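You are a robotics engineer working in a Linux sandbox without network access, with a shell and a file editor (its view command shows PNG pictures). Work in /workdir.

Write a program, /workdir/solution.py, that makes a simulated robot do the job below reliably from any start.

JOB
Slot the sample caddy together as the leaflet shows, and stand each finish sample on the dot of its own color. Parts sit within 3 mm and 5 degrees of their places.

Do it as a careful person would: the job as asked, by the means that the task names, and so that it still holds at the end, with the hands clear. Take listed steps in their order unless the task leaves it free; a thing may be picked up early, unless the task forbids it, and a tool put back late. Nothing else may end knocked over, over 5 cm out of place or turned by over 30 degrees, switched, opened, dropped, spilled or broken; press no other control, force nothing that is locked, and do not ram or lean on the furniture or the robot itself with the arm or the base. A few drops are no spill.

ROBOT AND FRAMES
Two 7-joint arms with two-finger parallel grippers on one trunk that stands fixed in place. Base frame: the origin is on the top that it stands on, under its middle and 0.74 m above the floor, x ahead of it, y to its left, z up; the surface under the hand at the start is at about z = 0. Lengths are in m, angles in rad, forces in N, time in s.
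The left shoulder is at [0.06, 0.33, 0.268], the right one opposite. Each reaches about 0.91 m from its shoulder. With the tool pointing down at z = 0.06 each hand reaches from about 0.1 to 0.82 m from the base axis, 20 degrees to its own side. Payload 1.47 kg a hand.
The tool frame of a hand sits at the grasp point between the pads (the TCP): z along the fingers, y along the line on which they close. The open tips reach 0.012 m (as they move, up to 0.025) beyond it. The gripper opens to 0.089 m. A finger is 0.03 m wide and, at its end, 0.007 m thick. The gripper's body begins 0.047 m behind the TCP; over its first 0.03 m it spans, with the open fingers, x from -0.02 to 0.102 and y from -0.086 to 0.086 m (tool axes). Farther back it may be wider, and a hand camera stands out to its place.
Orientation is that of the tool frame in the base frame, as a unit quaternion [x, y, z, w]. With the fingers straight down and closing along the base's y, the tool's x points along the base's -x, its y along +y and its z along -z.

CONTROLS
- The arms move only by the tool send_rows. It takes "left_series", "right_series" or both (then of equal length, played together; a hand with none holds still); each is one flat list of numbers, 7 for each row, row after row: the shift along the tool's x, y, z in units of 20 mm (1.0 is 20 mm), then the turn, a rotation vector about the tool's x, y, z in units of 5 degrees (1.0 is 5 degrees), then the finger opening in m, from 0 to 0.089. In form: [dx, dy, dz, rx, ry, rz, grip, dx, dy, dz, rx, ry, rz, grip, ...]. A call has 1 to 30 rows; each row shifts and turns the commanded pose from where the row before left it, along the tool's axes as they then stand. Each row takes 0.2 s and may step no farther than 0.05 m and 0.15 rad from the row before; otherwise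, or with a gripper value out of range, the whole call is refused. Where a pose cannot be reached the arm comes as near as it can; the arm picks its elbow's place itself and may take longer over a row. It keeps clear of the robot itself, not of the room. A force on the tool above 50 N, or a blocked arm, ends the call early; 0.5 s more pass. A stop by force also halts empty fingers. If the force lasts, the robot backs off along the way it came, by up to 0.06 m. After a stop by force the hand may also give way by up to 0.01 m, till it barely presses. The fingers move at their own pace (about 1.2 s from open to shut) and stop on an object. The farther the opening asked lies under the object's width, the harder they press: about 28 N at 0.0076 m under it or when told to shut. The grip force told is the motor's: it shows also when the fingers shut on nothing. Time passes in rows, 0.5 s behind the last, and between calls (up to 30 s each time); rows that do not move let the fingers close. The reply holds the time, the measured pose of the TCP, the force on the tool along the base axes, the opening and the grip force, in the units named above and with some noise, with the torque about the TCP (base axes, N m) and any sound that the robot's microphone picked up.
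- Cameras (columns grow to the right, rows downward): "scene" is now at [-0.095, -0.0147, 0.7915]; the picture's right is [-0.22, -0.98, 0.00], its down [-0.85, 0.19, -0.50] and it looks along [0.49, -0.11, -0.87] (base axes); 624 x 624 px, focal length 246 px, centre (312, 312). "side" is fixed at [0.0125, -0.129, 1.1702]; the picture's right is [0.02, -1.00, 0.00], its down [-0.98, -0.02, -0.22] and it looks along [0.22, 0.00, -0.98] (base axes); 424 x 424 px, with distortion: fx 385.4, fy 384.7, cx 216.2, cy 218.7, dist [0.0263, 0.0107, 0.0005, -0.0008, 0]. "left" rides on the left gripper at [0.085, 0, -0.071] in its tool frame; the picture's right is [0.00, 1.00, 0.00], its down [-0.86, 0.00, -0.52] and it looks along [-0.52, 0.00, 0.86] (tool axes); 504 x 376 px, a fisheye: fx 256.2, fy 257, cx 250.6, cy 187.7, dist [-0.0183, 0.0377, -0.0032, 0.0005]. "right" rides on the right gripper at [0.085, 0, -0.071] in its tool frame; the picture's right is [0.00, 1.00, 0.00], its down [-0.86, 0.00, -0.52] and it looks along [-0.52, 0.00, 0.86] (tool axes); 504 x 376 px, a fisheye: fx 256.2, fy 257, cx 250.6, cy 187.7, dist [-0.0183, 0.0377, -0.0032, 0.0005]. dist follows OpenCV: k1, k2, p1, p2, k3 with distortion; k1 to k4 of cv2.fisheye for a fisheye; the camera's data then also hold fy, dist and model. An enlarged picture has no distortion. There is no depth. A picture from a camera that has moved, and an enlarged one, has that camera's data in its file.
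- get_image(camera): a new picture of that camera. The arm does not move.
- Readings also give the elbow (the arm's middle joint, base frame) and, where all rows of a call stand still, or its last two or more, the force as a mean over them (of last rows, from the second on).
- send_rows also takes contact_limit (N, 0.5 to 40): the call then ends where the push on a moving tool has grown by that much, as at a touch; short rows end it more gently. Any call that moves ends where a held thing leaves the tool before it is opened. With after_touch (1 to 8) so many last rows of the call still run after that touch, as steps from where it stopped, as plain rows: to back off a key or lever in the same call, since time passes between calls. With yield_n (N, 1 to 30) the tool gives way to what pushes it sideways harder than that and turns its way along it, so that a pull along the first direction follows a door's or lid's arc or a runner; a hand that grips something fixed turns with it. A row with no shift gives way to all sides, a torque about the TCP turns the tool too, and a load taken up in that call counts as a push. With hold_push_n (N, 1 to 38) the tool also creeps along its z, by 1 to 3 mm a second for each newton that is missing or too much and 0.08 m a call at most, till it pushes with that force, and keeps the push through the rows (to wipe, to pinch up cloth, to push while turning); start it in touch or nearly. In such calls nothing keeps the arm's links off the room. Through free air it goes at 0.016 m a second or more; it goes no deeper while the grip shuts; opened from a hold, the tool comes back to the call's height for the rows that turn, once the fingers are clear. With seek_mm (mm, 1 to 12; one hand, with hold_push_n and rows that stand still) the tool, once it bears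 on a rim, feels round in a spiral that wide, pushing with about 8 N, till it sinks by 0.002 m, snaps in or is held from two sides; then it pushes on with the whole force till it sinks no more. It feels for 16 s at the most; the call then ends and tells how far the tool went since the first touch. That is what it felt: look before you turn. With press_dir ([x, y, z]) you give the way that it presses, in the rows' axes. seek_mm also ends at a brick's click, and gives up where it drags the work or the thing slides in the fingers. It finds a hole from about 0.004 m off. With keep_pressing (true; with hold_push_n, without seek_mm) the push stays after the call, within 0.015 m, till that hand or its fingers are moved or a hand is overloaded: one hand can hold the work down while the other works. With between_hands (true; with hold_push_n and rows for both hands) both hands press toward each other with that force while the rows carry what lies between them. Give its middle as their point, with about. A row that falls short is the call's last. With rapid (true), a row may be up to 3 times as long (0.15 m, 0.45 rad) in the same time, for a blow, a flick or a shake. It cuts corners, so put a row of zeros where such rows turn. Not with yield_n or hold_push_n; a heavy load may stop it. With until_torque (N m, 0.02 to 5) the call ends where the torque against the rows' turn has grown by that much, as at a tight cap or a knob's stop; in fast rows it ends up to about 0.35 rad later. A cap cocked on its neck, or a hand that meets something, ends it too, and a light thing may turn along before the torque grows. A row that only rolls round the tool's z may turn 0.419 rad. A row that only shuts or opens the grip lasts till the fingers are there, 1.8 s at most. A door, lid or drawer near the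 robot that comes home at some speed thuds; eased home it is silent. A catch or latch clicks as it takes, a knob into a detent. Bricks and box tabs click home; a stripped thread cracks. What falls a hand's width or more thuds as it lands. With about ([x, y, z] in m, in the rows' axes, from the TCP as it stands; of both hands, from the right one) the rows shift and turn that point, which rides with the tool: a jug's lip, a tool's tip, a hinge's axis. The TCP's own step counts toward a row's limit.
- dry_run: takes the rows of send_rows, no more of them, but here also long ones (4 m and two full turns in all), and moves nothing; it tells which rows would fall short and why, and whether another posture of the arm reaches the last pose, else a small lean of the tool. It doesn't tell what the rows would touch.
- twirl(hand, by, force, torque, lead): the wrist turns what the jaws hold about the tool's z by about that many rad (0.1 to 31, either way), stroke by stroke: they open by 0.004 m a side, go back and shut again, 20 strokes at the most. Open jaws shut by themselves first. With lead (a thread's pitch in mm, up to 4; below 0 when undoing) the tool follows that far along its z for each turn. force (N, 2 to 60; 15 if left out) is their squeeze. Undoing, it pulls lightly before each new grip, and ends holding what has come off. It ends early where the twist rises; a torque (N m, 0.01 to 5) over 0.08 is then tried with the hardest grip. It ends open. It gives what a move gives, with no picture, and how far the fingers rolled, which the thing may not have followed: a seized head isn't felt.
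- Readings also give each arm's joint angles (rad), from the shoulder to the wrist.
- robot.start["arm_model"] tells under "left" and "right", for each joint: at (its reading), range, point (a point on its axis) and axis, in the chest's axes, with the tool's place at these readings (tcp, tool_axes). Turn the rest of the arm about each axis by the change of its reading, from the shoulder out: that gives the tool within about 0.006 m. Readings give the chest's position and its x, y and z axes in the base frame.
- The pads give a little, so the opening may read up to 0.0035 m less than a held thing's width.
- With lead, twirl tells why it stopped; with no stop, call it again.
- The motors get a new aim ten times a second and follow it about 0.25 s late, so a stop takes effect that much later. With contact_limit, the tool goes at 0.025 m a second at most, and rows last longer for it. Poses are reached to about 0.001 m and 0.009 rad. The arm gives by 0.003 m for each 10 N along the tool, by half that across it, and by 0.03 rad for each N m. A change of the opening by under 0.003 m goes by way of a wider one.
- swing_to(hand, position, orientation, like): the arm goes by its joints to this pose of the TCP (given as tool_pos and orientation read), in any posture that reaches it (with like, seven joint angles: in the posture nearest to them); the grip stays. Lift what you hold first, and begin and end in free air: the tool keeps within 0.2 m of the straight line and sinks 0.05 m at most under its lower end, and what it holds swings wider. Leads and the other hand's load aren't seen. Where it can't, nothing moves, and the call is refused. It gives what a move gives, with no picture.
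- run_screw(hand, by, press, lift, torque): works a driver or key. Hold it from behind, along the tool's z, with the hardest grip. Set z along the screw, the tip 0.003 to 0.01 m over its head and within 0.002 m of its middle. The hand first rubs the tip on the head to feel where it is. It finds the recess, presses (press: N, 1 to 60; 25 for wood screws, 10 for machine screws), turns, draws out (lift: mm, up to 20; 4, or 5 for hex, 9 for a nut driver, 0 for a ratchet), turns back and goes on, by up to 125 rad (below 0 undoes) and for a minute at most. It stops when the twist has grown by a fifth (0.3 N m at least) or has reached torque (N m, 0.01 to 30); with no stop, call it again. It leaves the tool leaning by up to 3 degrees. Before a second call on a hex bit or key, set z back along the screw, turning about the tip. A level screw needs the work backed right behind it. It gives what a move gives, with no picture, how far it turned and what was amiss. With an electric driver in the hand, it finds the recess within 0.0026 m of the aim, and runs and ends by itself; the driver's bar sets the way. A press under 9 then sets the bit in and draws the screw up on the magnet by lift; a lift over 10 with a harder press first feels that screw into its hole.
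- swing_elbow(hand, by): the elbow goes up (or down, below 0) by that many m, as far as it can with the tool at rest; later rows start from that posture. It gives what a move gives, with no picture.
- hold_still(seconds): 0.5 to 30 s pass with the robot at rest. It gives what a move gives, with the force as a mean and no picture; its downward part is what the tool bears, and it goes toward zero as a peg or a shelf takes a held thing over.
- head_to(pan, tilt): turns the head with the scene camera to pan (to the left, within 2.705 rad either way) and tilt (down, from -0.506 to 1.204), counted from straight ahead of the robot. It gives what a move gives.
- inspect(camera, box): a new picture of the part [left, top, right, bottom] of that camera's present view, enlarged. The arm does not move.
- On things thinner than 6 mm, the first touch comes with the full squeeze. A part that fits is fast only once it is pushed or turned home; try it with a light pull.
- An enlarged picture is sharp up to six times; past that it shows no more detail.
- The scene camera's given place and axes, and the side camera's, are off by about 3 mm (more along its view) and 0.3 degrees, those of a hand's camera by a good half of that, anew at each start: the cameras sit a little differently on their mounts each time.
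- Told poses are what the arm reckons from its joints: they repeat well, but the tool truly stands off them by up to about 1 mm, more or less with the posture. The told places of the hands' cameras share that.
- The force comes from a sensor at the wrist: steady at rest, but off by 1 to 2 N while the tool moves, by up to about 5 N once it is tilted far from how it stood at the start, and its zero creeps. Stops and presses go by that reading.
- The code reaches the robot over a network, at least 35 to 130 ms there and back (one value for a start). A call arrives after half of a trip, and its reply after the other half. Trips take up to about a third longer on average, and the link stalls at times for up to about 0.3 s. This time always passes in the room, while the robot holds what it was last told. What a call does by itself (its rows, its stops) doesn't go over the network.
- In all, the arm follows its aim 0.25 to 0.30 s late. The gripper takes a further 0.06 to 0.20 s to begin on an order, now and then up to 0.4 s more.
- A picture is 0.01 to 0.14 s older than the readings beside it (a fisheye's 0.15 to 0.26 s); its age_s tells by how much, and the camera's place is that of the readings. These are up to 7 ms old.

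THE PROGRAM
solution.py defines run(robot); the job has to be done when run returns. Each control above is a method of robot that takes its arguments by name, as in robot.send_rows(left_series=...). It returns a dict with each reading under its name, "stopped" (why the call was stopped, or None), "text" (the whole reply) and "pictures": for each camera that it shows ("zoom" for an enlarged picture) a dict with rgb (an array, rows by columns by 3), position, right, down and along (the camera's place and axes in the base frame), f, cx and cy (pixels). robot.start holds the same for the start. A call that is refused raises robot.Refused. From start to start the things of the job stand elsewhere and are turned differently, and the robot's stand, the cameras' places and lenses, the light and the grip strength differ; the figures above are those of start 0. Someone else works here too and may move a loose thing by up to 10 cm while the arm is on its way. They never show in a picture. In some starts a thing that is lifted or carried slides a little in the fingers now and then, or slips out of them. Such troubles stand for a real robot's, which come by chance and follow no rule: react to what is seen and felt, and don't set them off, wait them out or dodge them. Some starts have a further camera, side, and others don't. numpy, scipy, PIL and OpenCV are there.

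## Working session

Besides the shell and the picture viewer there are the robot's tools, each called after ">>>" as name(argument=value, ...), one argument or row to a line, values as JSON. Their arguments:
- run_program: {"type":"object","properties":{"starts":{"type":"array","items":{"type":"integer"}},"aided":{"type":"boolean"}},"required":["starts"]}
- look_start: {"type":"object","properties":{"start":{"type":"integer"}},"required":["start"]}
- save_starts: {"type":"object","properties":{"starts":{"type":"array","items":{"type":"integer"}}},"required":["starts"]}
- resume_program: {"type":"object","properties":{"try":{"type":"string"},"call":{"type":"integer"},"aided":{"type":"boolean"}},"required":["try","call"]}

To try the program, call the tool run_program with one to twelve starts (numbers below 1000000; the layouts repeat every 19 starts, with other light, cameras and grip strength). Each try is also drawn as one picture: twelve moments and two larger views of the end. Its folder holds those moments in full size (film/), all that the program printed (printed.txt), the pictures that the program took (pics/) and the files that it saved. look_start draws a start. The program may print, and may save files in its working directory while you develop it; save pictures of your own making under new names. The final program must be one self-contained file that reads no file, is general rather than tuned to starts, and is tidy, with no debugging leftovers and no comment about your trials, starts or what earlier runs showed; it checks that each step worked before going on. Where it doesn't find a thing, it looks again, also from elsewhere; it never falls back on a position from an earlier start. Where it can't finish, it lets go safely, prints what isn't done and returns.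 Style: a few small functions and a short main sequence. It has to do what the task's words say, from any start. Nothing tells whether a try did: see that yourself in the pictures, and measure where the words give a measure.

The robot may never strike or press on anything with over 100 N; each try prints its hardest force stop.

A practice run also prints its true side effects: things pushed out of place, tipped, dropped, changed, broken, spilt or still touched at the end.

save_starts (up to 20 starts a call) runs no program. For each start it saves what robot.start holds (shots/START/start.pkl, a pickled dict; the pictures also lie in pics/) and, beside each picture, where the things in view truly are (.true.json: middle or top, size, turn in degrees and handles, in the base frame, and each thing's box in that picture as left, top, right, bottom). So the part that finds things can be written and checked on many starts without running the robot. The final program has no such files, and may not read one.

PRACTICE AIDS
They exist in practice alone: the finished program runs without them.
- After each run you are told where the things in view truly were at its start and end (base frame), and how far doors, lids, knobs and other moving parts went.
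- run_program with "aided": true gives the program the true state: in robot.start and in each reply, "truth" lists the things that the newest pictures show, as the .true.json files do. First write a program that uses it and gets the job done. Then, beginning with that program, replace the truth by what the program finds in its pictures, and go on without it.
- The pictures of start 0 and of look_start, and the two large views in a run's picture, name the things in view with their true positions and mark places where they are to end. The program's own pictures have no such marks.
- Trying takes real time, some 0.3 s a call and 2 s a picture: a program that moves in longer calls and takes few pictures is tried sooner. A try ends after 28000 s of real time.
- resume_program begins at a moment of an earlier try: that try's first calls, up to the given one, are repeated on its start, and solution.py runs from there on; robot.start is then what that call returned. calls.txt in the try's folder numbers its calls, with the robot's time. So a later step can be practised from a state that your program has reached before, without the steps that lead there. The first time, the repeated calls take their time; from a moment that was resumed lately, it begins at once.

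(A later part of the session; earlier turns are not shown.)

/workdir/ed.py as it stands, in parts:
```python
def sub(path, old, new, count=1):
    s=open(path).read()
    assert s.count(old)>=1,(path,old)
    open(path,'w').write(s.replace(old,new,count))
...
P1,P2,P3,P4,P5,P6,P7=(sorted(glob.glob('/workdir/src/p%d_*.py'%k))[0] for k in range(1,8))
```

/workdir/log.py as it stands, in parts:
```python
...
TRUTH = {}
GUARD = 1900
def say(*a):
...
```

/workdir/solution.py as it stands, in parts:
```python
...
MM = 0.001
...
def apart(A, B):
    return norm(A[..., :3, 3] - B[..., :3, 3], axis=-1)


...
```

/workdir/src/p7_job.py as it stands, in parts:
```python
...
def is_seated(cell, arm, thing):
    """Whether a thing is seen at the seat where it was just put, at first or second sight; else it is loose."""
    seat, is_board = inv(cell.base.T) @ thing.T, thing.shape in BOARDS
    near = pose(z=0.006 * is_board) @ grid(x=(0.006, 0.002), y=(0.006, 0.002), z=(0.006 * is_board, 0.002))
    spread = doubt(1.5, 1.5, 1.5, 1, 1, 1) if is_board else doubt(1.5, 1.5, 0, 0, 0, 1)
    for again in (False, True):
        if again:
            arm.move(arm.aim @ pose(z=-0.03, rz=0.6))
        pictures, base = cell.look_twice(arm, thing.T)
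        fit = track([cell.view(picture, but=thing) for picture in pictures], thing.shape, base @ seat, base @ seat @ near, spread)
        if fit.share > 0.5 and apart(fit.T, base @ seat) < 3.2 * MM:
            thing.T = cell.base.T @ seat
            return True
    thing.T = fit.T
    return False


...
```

```bash
cd /workdir && cat src/p6_work.py
```

```text
# ---------------------------------------------------------------- planning a grip

@dataclass
class Grip:
    """The tool's pose in a thing's frame, the thing's width between the pads, and the opening to take it with."""
    T: np.ndarray
    width: float
    opening: float
    cost: float = 0.0

    @property
    def release(self):
        return min(self.width + 7 * MM, self.opening)


def grips(width, opening, rows, frames=pose()[None]):
    """Grips, best first, from rows of the finger tips' x and z and the tool's lean in each frame (mm and degrees)."""
    tool = DOWN @ pose(z=-tip_reach(width * MM))
    return [Grip(frame @ pose(x * MM, 0, z * MM, ry=lean * DEG) @ tool, width * MM, opening * MM, 2 * rank ** 0.8)
            for rank, (x, z, lean) in enumerate(rows) for frame in frames]


@dataclass
class Handling:
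    """How high above its seat a kind of part can first touch and is past all rims, and its grips in each attitude.

    The first grip of a thing on its side is the one that serves best to stand it up."""
    entry: float
    inside: float
    grips: list


LEANS = (0, 15, -15, 30, -30, 45, -45)
CUBE_GRIPS = [(0, 14, lean) for lean in LEANS[:5]] + [(x, 14, lean) for x in (7, -7) for lean in LEANS]
FALLEN_CUBE_GRIPS = [(-4, 11.5, -35), (0, 15.5, 55), (15, 14, 0), (-15, 14, 0)] + CUBE_GRIPS
ROLLER_GRIPS = [(-8, 14.5, -35), (8, 17.5, 55)] + [(x, 14, lean) for x in (0, 25, -25) for lean in LEANS[:5]]
HANDLING = {
    DIVIDER: Handling(0.01, 0.005, [grips(6, 24, [(0, 20, 0), (0, 22, -15), (0, 22, 15), (-20, 20, 0)])]),
    LONG_SIDE: Handling(0.05, 0.005, [grips(6, 24, [(-64, 22, 0), (-64, 33, -25), (-67, 32, -20), (-70, 32, -15),
                                                    (-72, 33, -10)])]),
    HANDLE: Handling(0.05, 0.005, [grips(6, 24, [(-25, 95, 0), (-10, 97, -15)])]),
    CLIP: Handling(0.012, 0.006, [grips(23, 33, CUBE_GRIPS),
                                  grips(23, 33, FALLEN_CUBE_GRIPS, inv(ATTITUDES[CLIP][1]) @ CLIP.turns),
                                  grips(23, 33, FALLEN_CUBE_GRIPS, [inv(ATTITUDES[CLIP][2])])]),
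    SAMPLE: Handling(0.06, 0.02, [grips(45, 55, [(0, 63, lean) for lean in LEANS]),
                                  grips(45, 55, ROLLER_GRIPS, [inv(ATTITUDES[SAMPLE][1])])
                                  + grips(80, 89, [(0, 0, 0)], [pose(z=0.04) @ UPRIGHT])])}
# Where a lying board can be taken by its edges: the distance along it, and its middle and width there (mm).
EDGES = {DIVIDER: [(28, 20, 60), (57, 25, 50)], LONG_SIDE: [(0, 25, 50), (64, 25, 50), (96, 25, 50)],
         HANDLE: [(96, 25, 50)]}


def grips_for(thing):
    """The grips for a thing in its attitude; those across a lying board follow its slant."""
    if not thing.is_lying_board:
        return HANDLING[thing.shape].grips[thing.tipped]
    found, slants = [], np.arctan2(thing.T[2, 2], abs(thing.T[2, 1])) + np.array([0, 15, -15]) * DEG
    for slant, (x, middle, width) in itertools.product(np.outer(slants, [1, -1]).ravel(), EDGES[thing.shape]):
        across, high = abs(pose(rz=slant)[:2, :2]) @ [width, 6]
        frames = pose(z=middle * MM, rx=slant + np.array([1, -1]) * np.pi / 2)
        found += grips(across, across + 10, [(end, 0.8 - high / 2, 0) for end in {x, -x}], frames)
    return [replace(grip, cost=0.3 * rank) for rank, grip in enumerate(found)]


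@dataclass
class Way:
    """How an arm gets to a grip of a thing at T: from a posture at hovering height down a straight line."""
    cost: float
    thing: Thing = None
    arm: Arm = None
    grip: Grip = None
    T: np.ndarray = None
    posture: np.ndarray = None
    seats: np.ndarray = None

    @property
    def back(self):
        return upward(self.thing.shape, self.T, self.grip.T)

    def tool(self, height=0.0):
        """The tool's pose at that height above the grip, on this way to the thing as it was last measured."""
        return shifted(self.thing.T @ self.grip.T, height * self.back)


def upward(shape, poses, grip):
    """The way back from a grip, for each m of height: along the tool for a thing on the mat, else up along the pads."""
    _, across, along = np.moveaxis((poses @ grip)[..., :3, :3], -1, 0)
    back = np.where(shape.boxes.at(poses).lowest()[..., None] < 3 * MM, along, [0, 0, 1] - across * across[..., 2:])
    return back / back[..., 2:]


def shifted(T, shift):
    return pose(*np.moveaxis(shift, -1, 0)) @ T


def ways_in(cell, arm, thing, poses, grip):
    """For a thing at each of the poses, the tool's way from hovering height to the grip, and the room left on it."""
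    hand, tools = arm.hand_boxes(grip.opening), poses @ grip.T
    rise = np.maximum(HOVER - np.minimum(thing.shape.boxes.at(poses).lowest(), hand.at(tools).lowest()), 0.1)
    paths = shifted(tools[:, None], (upward(thing.shape, poses, grip.T) * rise[:, None])[:, None] * np.linspace([1], [0], 9))
    gaps = hand.at(paths.reshape(-1, 4, 4)).gap(cell.obstacles(arm, but=thing))
    return paths, gaps.reshape(len(paths), -1).min(1)


def best_way(cell, arm, thing, poses, grip):
    """The best of those ways, chosen more freely after setbacks; its cost is infinite where there is none."""
    _, across, along = (poses @ grip.T)[:, 2, :3].T
    poses = poses[(along < -0.5) & ((abs(across) < 0.3) | (thing.shape in BOARDS))]
    if not len(poses):
        return Way(np.inf)
    paths, gaps = ways_in(cell, arm, thing, poses, grip)
    free, hand = np.flatnonzero(gaps > 0.5 * MM), arm.hand_boxes(grip.opening)
    if not len(free):
        return Way(np.inf)
    q, cost = arm.postures_for(paths[free], hand, cell.obstacles(arm, but=thing))
    aloof = hand.at(paths[free].reshape(-1, 4, 4)).gap(cell.room(arm) + arm.balls[arm.link < 1])
    cost += 0.01 / gaps[free] + np.interp(aloof.reshape(len(free), -1).min(1), [0.008, 0.02, 0.028], [80, 8, 0])
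    cost += RANDOM.uniform(0, 4 * cell.setbacks, len(free))
    return Way(cost.min(), thing, arm, grip, poses[free[cost.argmin()]], q[cost.argmin()])


def way_to_seat(cell, arm, thing, seats, grip):
    return best_way(cell, arm, thing, cell.base.T @ seats, replace(grip, opening=grip.release))


def plan(cell, thing, seats):
    """The best way to take a thing so that it can be put at one of the seats (in the base's frame).

    A lying board only has to be taken: the other hand will put it in."""
    best = Way(np.inf)
    for grip in grips_for(thing):
        for arm in cell.arms:
            way = best_way(cell, arm, thing, thing.T @ thing.shape.turns, grip)
            if way.cost < best.cost and not thing.is_lying_board:
                way.cost += way_to_seat(cell, arm, thing, seats, grip).cost
            way.cost += grip.cost + (arm not in cell.out)
            best = min(best, way, key=lambda way: way.cost)
        if best.cost < grip.cost + 14:
            break
    return replace(best, seats=seats)


# ---------------------------------------------------------------- taking and placing

def measure(cell, pictures, thing, span):
    """Fit a thing that should lie within `span` of where it was last seen; else it is no longer known."""
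    place, turn = pose(*thing.middle, rz=heading(thing.T)), 12 * DEG * (thing.shape is CLIP or thing.tipped)
    if thing.shape in BOARDS and not thing.tipped:
        near = grid(x=(4 * span, 2 * MM), y=(span, 2 * MM), rx=(8 * DEG, 2 * DEG), rz=(4 * DEG * (cell.setbacks > 0), 2 * DEG))
        spread = doubt(3, 3, 1.5, 1, 1, 1) if cell.setbacks else doubt(3, 3, 0.3, 1, 0.2, 1)
    else:
        near, spread = grid(x=(span, 2 * MM), y=(span, 2 * MM), rz=(turn, 6 * DEG)), rest_doubt(thing, 3, 5, slack=0.2)
    views = [cell.view(picture, but=thing) for picture in pictures]
    fit = track(views, thing.shape, thing.T, place @ near @ inv(place) @ thing.T, spread)
    if fit.score < 0.6:
        cell.forget(thing)
        cell.scan(pictures[-1])
        raise Failed(f"the {thing.shape.name} is not where it was")
    thing.T = fit.T
    if thing.shape is CLIP and (seen := clip_attitude(*views[-1], thing))[:3, 2] @ thing.T[:3, 2] < 0.7:
        thing.T = seen
        raise Failed("the corner clip lies on another face")


def feel(arm, *targets):
    """Go gently through free air."""
    if arm.move(*targets, contact_limit=6) or apart(arm.tool, targets[-1]) > 3 * MM:
        raise Failed(f"the {arm.hand} hand is held up on its way")


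def rise(arm, back):
    """Draw the hand back to hovering height, along `back`."""
    height = HOVER - arm.hand_boxes(arm.gap, arm.load).at(arm.aim).lowest()
    if height > 5 * MM:
        arm.move(shifted(arm.aim, back * height))


def holds(way):
    return abs(way.arm.gap - way.grip.width) < 3 * MM


def between_pads(T, nominal):
    """A held thing's pose T in the tool's frame, as far as flat pads let it differ from the nominal one."""
    return pose(*vector(T @ inv(nominal)) * [1, 0, 1, 0, 1, 0]) @ nominal


def to_one_side(cell, arm):
    """A tool pose beside the present one: toward the base, unless there is little room."""
    sides = shifted(arm.aim, np.outer([0.1, -0.1], unit(arm.aim[:3, 1] * [1, 1, 0])))
    return sides[np.argmin(apart(sides, cell.base.T) - 20 * arm.hand_boxes(arm.gap).at(sides).gap(cell.room(arm), far=0.03))]


def take(cell, way):
    """Measure a thing from above, a board also from one side, then take it and lift it."""
    arm, thing = way.arm, way.thing
    thing.T = way.T
    cell.travel(arm, way.posture)
    hover = arm.aim
    arm.move(to_one_side(cell, arm) if thing.shape in BOARDS else hover, opening=way.grip.opening)
    pictures = [cell.look(arm)]
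    measure(cell, pictures, thing, 0.01)
    cell.scan(pictures[0])
    if ways_in(cell, arm, thing, thing.T[None], way.grip)[1] < 0:
        raise Failed(f"something is in the way of the {thing.shape.name}")
    if arm.aim is not hover:
        arm.move(hover)
    try:
        feel(arm, way.tool(0.045))
        measure(cell, pictures + [cell.look(arm)], thing, 0.004)
        feel(arm, way.tool(0.04), way.tool())
        arm.move(opening=0)
        if not holds(way):
            arm.move(opening=way.grip.opening)
            raise Failed(f"the fingers did not close on the {thing.shape.name}")
    except Failed:
        arm.move(hover)
        raise
    arm.load = Thing(thing.shape, between_pads(inv(arm.tool) @ thing.T, inv(way.grip.T)))
    cell.forget(thing)
    rise(arm, way.back)


def corners_apart(shape, A, B):
    return norm(apply(A, core(shape, 1)) - apply(B, core(shape, 1)), axis=1).max()


def measure_held(arm, pictures):
    """The held thing's pose in the tool's frame. The two pictures tell whether it has slid in the fingers."""
    shape, held, tool = arm.load.shape, arm.load.T, pictures[0].T @ inv(arm.camera @ arm.mount)
    views = [(picture, picture.screens) for picture in pictures]
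    if shape in BOARDS:
        slides = pose(z=0.02) @ grid(x=(0.01, 0.002), z=(0.022, 0.002), ry=(18 * DEG, 1.5 * DEG)) @ pose(z=-0.02)
        fit = track(views, shape, tool @ held, tool @ slides @ held, doubt(1.5, 0.4, 1.5, 0.12, 1.5, 0.06))
    else:
        slides = pose(z=-0.008) @ grid(z=(0.008, 0.001))
        fit = track(views, shape, tool @ held, slides @ tool @ held, doubt(0, 0.4, 1.5, 0.12, 0, 0.06))
    if fit.share < 0.5 and shape in BOARDS:
        raise Failed(f"the {shape.name} is not seen well in the fingers")
    seen = between_pads(inv(tool) @ fit.T, held)
    if fit.share > 0.72 and corners_apart(shape, seen, held) > 3 * MM:
        arm.load.T = seen
    return inv(tool) @ refine(views[:1], shape, tool @ arm.load.T, doubt(0.1, 0.4, 0.05, 0.12, 0.05, 0.06), 1.5 * MM).T


def line_up(cell, way, seat):
    """The tool pose that puts the held thing at the seat; the caddy is measured in the same picture as the thing."""
    arm, before = way.arm, cell.base.T
    pictures, base = cell.look_twice(arm, arm.tool @ arm.load.T)
    if not holds(way):
        raise Failed(f"the {arm.load.shape.name} has left the fingers")
    grip, goal = replace(way.grip, T=inv(measure_held(arm, pictures))), base @ seat
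    if apart(goal, before @ seat) > 0.015:
        raise Failed("the caddy has been moved")
    if ways_in(cell, arm, arm.load, goal[None], grip)[1] < -2 * MM:
        raise Failed(f"the {arm.load.shape.name} is held too badly to be put in")
    return goal @ grip.T


def lower(way, home):
    """Lower the held thing to its seat; where it stays on a rim, feel round for the way in."""
    arm, shape, how = way.arm, way.thing.shape, HANDLING[way.thing.shape]

    def is_above(height):
        return arm.tool[2, 3] - home[2, 3] > height and holds(way)

    def sink():
        arm.move(pose(z=home[2, 3] - 0.006 - arm.aim[2, 3]) @ arm.aim, contact_limit=8)

    arm.move(pose(z=how.entry + 0.002) @ home, pose(z=-0.006) @ home, contact_limit=8)
    if is_above(2.5 * MM):
        arm.press(15)
        sink()
    if is_above(how.inside):
        arm.press(1, seek_mm=3)
        sink()
    lag = (home - arm.tool)[:2, 3]
    if shape is SAMPLE and not is_above(how.inside) and norm(lag) > 0.8 * MM:
        arm.move(pose(z=0.005) @ arm.aim, pose(*lag, 0.005) @ arm.aim)
        sink()
    if is_above(how.inside) or not holds(way):
        raise Failed(f"the {shape.name} does not go in")


def let_go(cell, way):
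    way.arm.move(opening=way.grip.release)
    way.arm.load, cell.last_let_go = None, way.arm.tool[:3, 3]
    cell.loose.append(way.thing)


def put(cell, taken):
    """Carry the held thing over one of its seats, line it up, push it home and let go.

    A thing that slips out above its seat is first looked for in that seat, like one that was put there."""
    arm, thing = taken.arm, taken.thing
    if not holds(taken):
        raise Failed(f"the {thing.shape.name} has left the fingers")
    way = way_to_seat(cell, arm, thing, taken.seats, taken.grip)
    if np.isinf(way.cost):
        raise Failed(f"the {thing.shape.name} cannot be brought to its place")
    cell.travel(arm, way.posture)
    seat = inv(cell.base.T) @ way.T
    try:
        feel(arm, shifted(line_up(cell, way, seat), (HANDLING[thing.shape].entry + 0.006) * way.back))
        lower(way, line_up(cell, way, seat))
    except Failed:
        if holds(way):
            rise(arm, way.back)
            raise
        cell.rests = STANDING + FALLEN
    thing.T = cell.base.T @ seat
    let_go(cell, way)
    rise(arm, way.back)


def put_back(cell, way):
    """Set the held thing down where it was taken from or, with no way back, right below the hand."""
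    arm = way.arm
    with suppress(Failed):
        cell.travel(arm, way.posture)
        feel(arm, way.tool(0.08), way.tool(0.003))
    if holds(way):
        arm.move(pose(z=-0.004 - arm.load.boxes.at(arm.aim).lowest()) @ arm.aim, contact_limit=6)
    let_go(cell, way)
    rise(arm, way.back)


def holding_postures(cell, arm):
    """A few postures that hold the arm's board upright in front of the robot, from the arm's own side."""
    places = pose(0.35, 0, 0.29) @ grid(x=(0.05, 0.05), y=(0.1, 0.1), z=(0.04, 0.04), rz=(np.pi, np.pi / 8))
    tools = places @ inv(arm.load.T)
    tools = tools[tools[:, 1, 2] * arm.points[0, 1] < -0.03]
    q, cost = arm.postures_for(tools[:, None], arm.hand_boxes(arm.gap, arm.load), cell.room(arm) + floor(TRAVEL))
    cost += 30 * tools[:, 2, 3] + RANDOM.uniform(0, 3, len(cost))
    return [q[i] for i in np.argsort(cost)[:12] if np.isfinite(cost[i])]


def plan_hand_over(cell, held):
    """The best posture to hold a board out in, and the other hand's way to it."""
    giver, taker, shape = held.arm, cell.other(held.arm), held.thing.shape
    onward = [(grip, way_to_seat(cell, taker, held.thing, held.seats, grip).cost) for grip in HANDLING[shape].grips[0]]
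    options = []
    for giver.holds_out in holding_postures(cell, giver):
        board = Thing(shape, giver.tool_at(giver.holds_out) @ giver.load.T)
        for grip, cost in onward:
            way = best_way(cell, taker, board, board.T @ shape.turns, grip)
            options.append((giver.holds_out, replace(way, cost=way.cost + cost, seats=held.seats)))
    giver.holds_out = None
    posture, way = min(options, key=lambda option: option[1].cost, default=(None, Way(np.inf)))
    if np.isinf(way.cost):
        raise Failed(f"the {shape.name} cannot be handed over")
    return posture, way


def hand_over(cell, held):
    """Let the other hand take a board by its faces that this one has picked up by its edges."""
    giver = held.arm
    if not holds(held):
        raise Failed(f"the {held.thing.shape.name} has left the fingers")
    posture, way = plan_hand_over(cell, held)
    cell.travel(giver, posture)
    try:
        giver.holds_out = posture
        cell.loose.append(way.thing)
        take(cell, way)
    finally:
        giver.holds_out = None
        cell.forget(way.thing)
    giver.load = None
    giver.move(opening=held.grip.opening)
    giver.move(giver.aim @ pose(z=-0.06))
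    return way


def carry(cell, way):
    """Take a thing and put it at one of its seats. If that fails, it is put back, or looked for if it has fallen.

    Returns the way of the hand that put it there."""
    take(cell, way)
    try:
        if way.thing.is_lying_board:
            way = retry(5, hand_over, cell, way)
        retry(4, put, cell, way)
        return way
    except Failed:
        if holds(way):
            put_back(cell, way)
        else:
            way.arm.load, cell.last_let_go = None, way.arm.tool[:3, 3]
            cell.loose.insert(0, way.thing)
            cell.rests = STANDING + FALLEN
        raise


def pushes(shape):
    """Places for the shut fingers just beside each edge of a lying board."""
    box = shape.boxes[0]
    return grips(0, 0, [(0, -2.4, 0)], [box.T @ UPRIGHT @ pose(rz=k * np.pi / 2) @ pose(y=side * (reach + 0.011))
                                        for k, reach in enumerate(box.size[[2, 0, 2, 0]]) for side in (1, -1)])


def best_push(cell, thing, way):
    """The worth and the shift of the best push from the end of a way: the board is to pass freely, stay on its
    support, and end with room for the fingers."""
    arm, tool, around = way.arm, way.tool(), cell.obstacles(way.arm, but=thing)
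    lengths = np.arange(0, 0.1, 0.01)
    direction = unit((thing.middle - (tool @ pose(z=tip_reach(0)))[:3, 3]) * [1, 1, 0])
    shifts = pose(*np.outer(direction, lengths))
    passage = np.minimum.accumulate((thing.boxes.at(pose(z=0.003)) + arm.hand_boxes(0).at(tool)).at(shifts).gap(around))
    support = Boxes(shifts[:, None] @ pose(*thing.middle), np.zeros((1, 4))).gap(around)
    room = np.max([ways_in(cell, arm, thing, shifts @ T, grip)[1] for grip in grips_for(thing)
                   for T in thing.T @ thing.shape.turns if (T @ grip.T)[2, 2] < -0.5], 0)
    worth = 3 * np.minimum(passage - min(passage[0], 0), 0) - 0.2 * support - 0.01 * lengths
    worth = worth[1:] + np.minimum(room[1:], room[:-1]).clip(max=MM)
    return worth.max() - 0.05 * MM * way.cost, direction * (lengths[1:][worth.argmax()] + 0.004)


def push_aside(cell, thing):
    """Push a fallen board by one of its edges to where it can be taken."""
    ways = [best_way(cell, arm, Thing(thing.shape, T), T[None], grip)
            for T in thing.T @ thing.shape.turns for grip in pushes(thing.shape) for arm in cell.arms]
    options = [(*best_push(cell, thing, way), way) for way in ways if np.isfinite(way.cost)]
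    if not options:
        raise Failed(f"the {thing.shape.name} lies out of reach")
    _, shift, way = max(options, key=lambda option: option[0])
    arm = way.arm
    cell.travel(arm, way.posture)
    arm.move(opening=0)
    try:
        feel(arm, way.tool(0.02), way.tool())
        arm.move(shifted(way.tool(), shift), contact_limit=6)
        arm.move(shifted(arm.aim, -0.003 * unit(shift)))
    finally:
        cell.last_let_go = thing.middle + shift
        rise(arm, way.back)
```

```bash
cd /workdir && python3 - <<'E'
from ed import *
sub(P7,"if fit.share > 0.5 and apart(fit.T, base @ seat) < 3.2 * MM:","if fit.share > 0.5 and apart(fit.T, base @ seat) < (3 if is_board else 2.2) * MM:")
E
grep -n "is_board else 2.2" src/p7_job.py; sed -i 's/^GUARD = 1900/GUARD = 2600/' log.py; python3 build.py log.py; python3 -c "import ast;ast.parse(open('solution.py').read())"; rm -rf view/src_036; cp -r src view/src_036
```

```text
110:        if fit.share > 0.5 and apart(fit.T, base @ seat) < (3 if is_board else 2.2) * MM:
```

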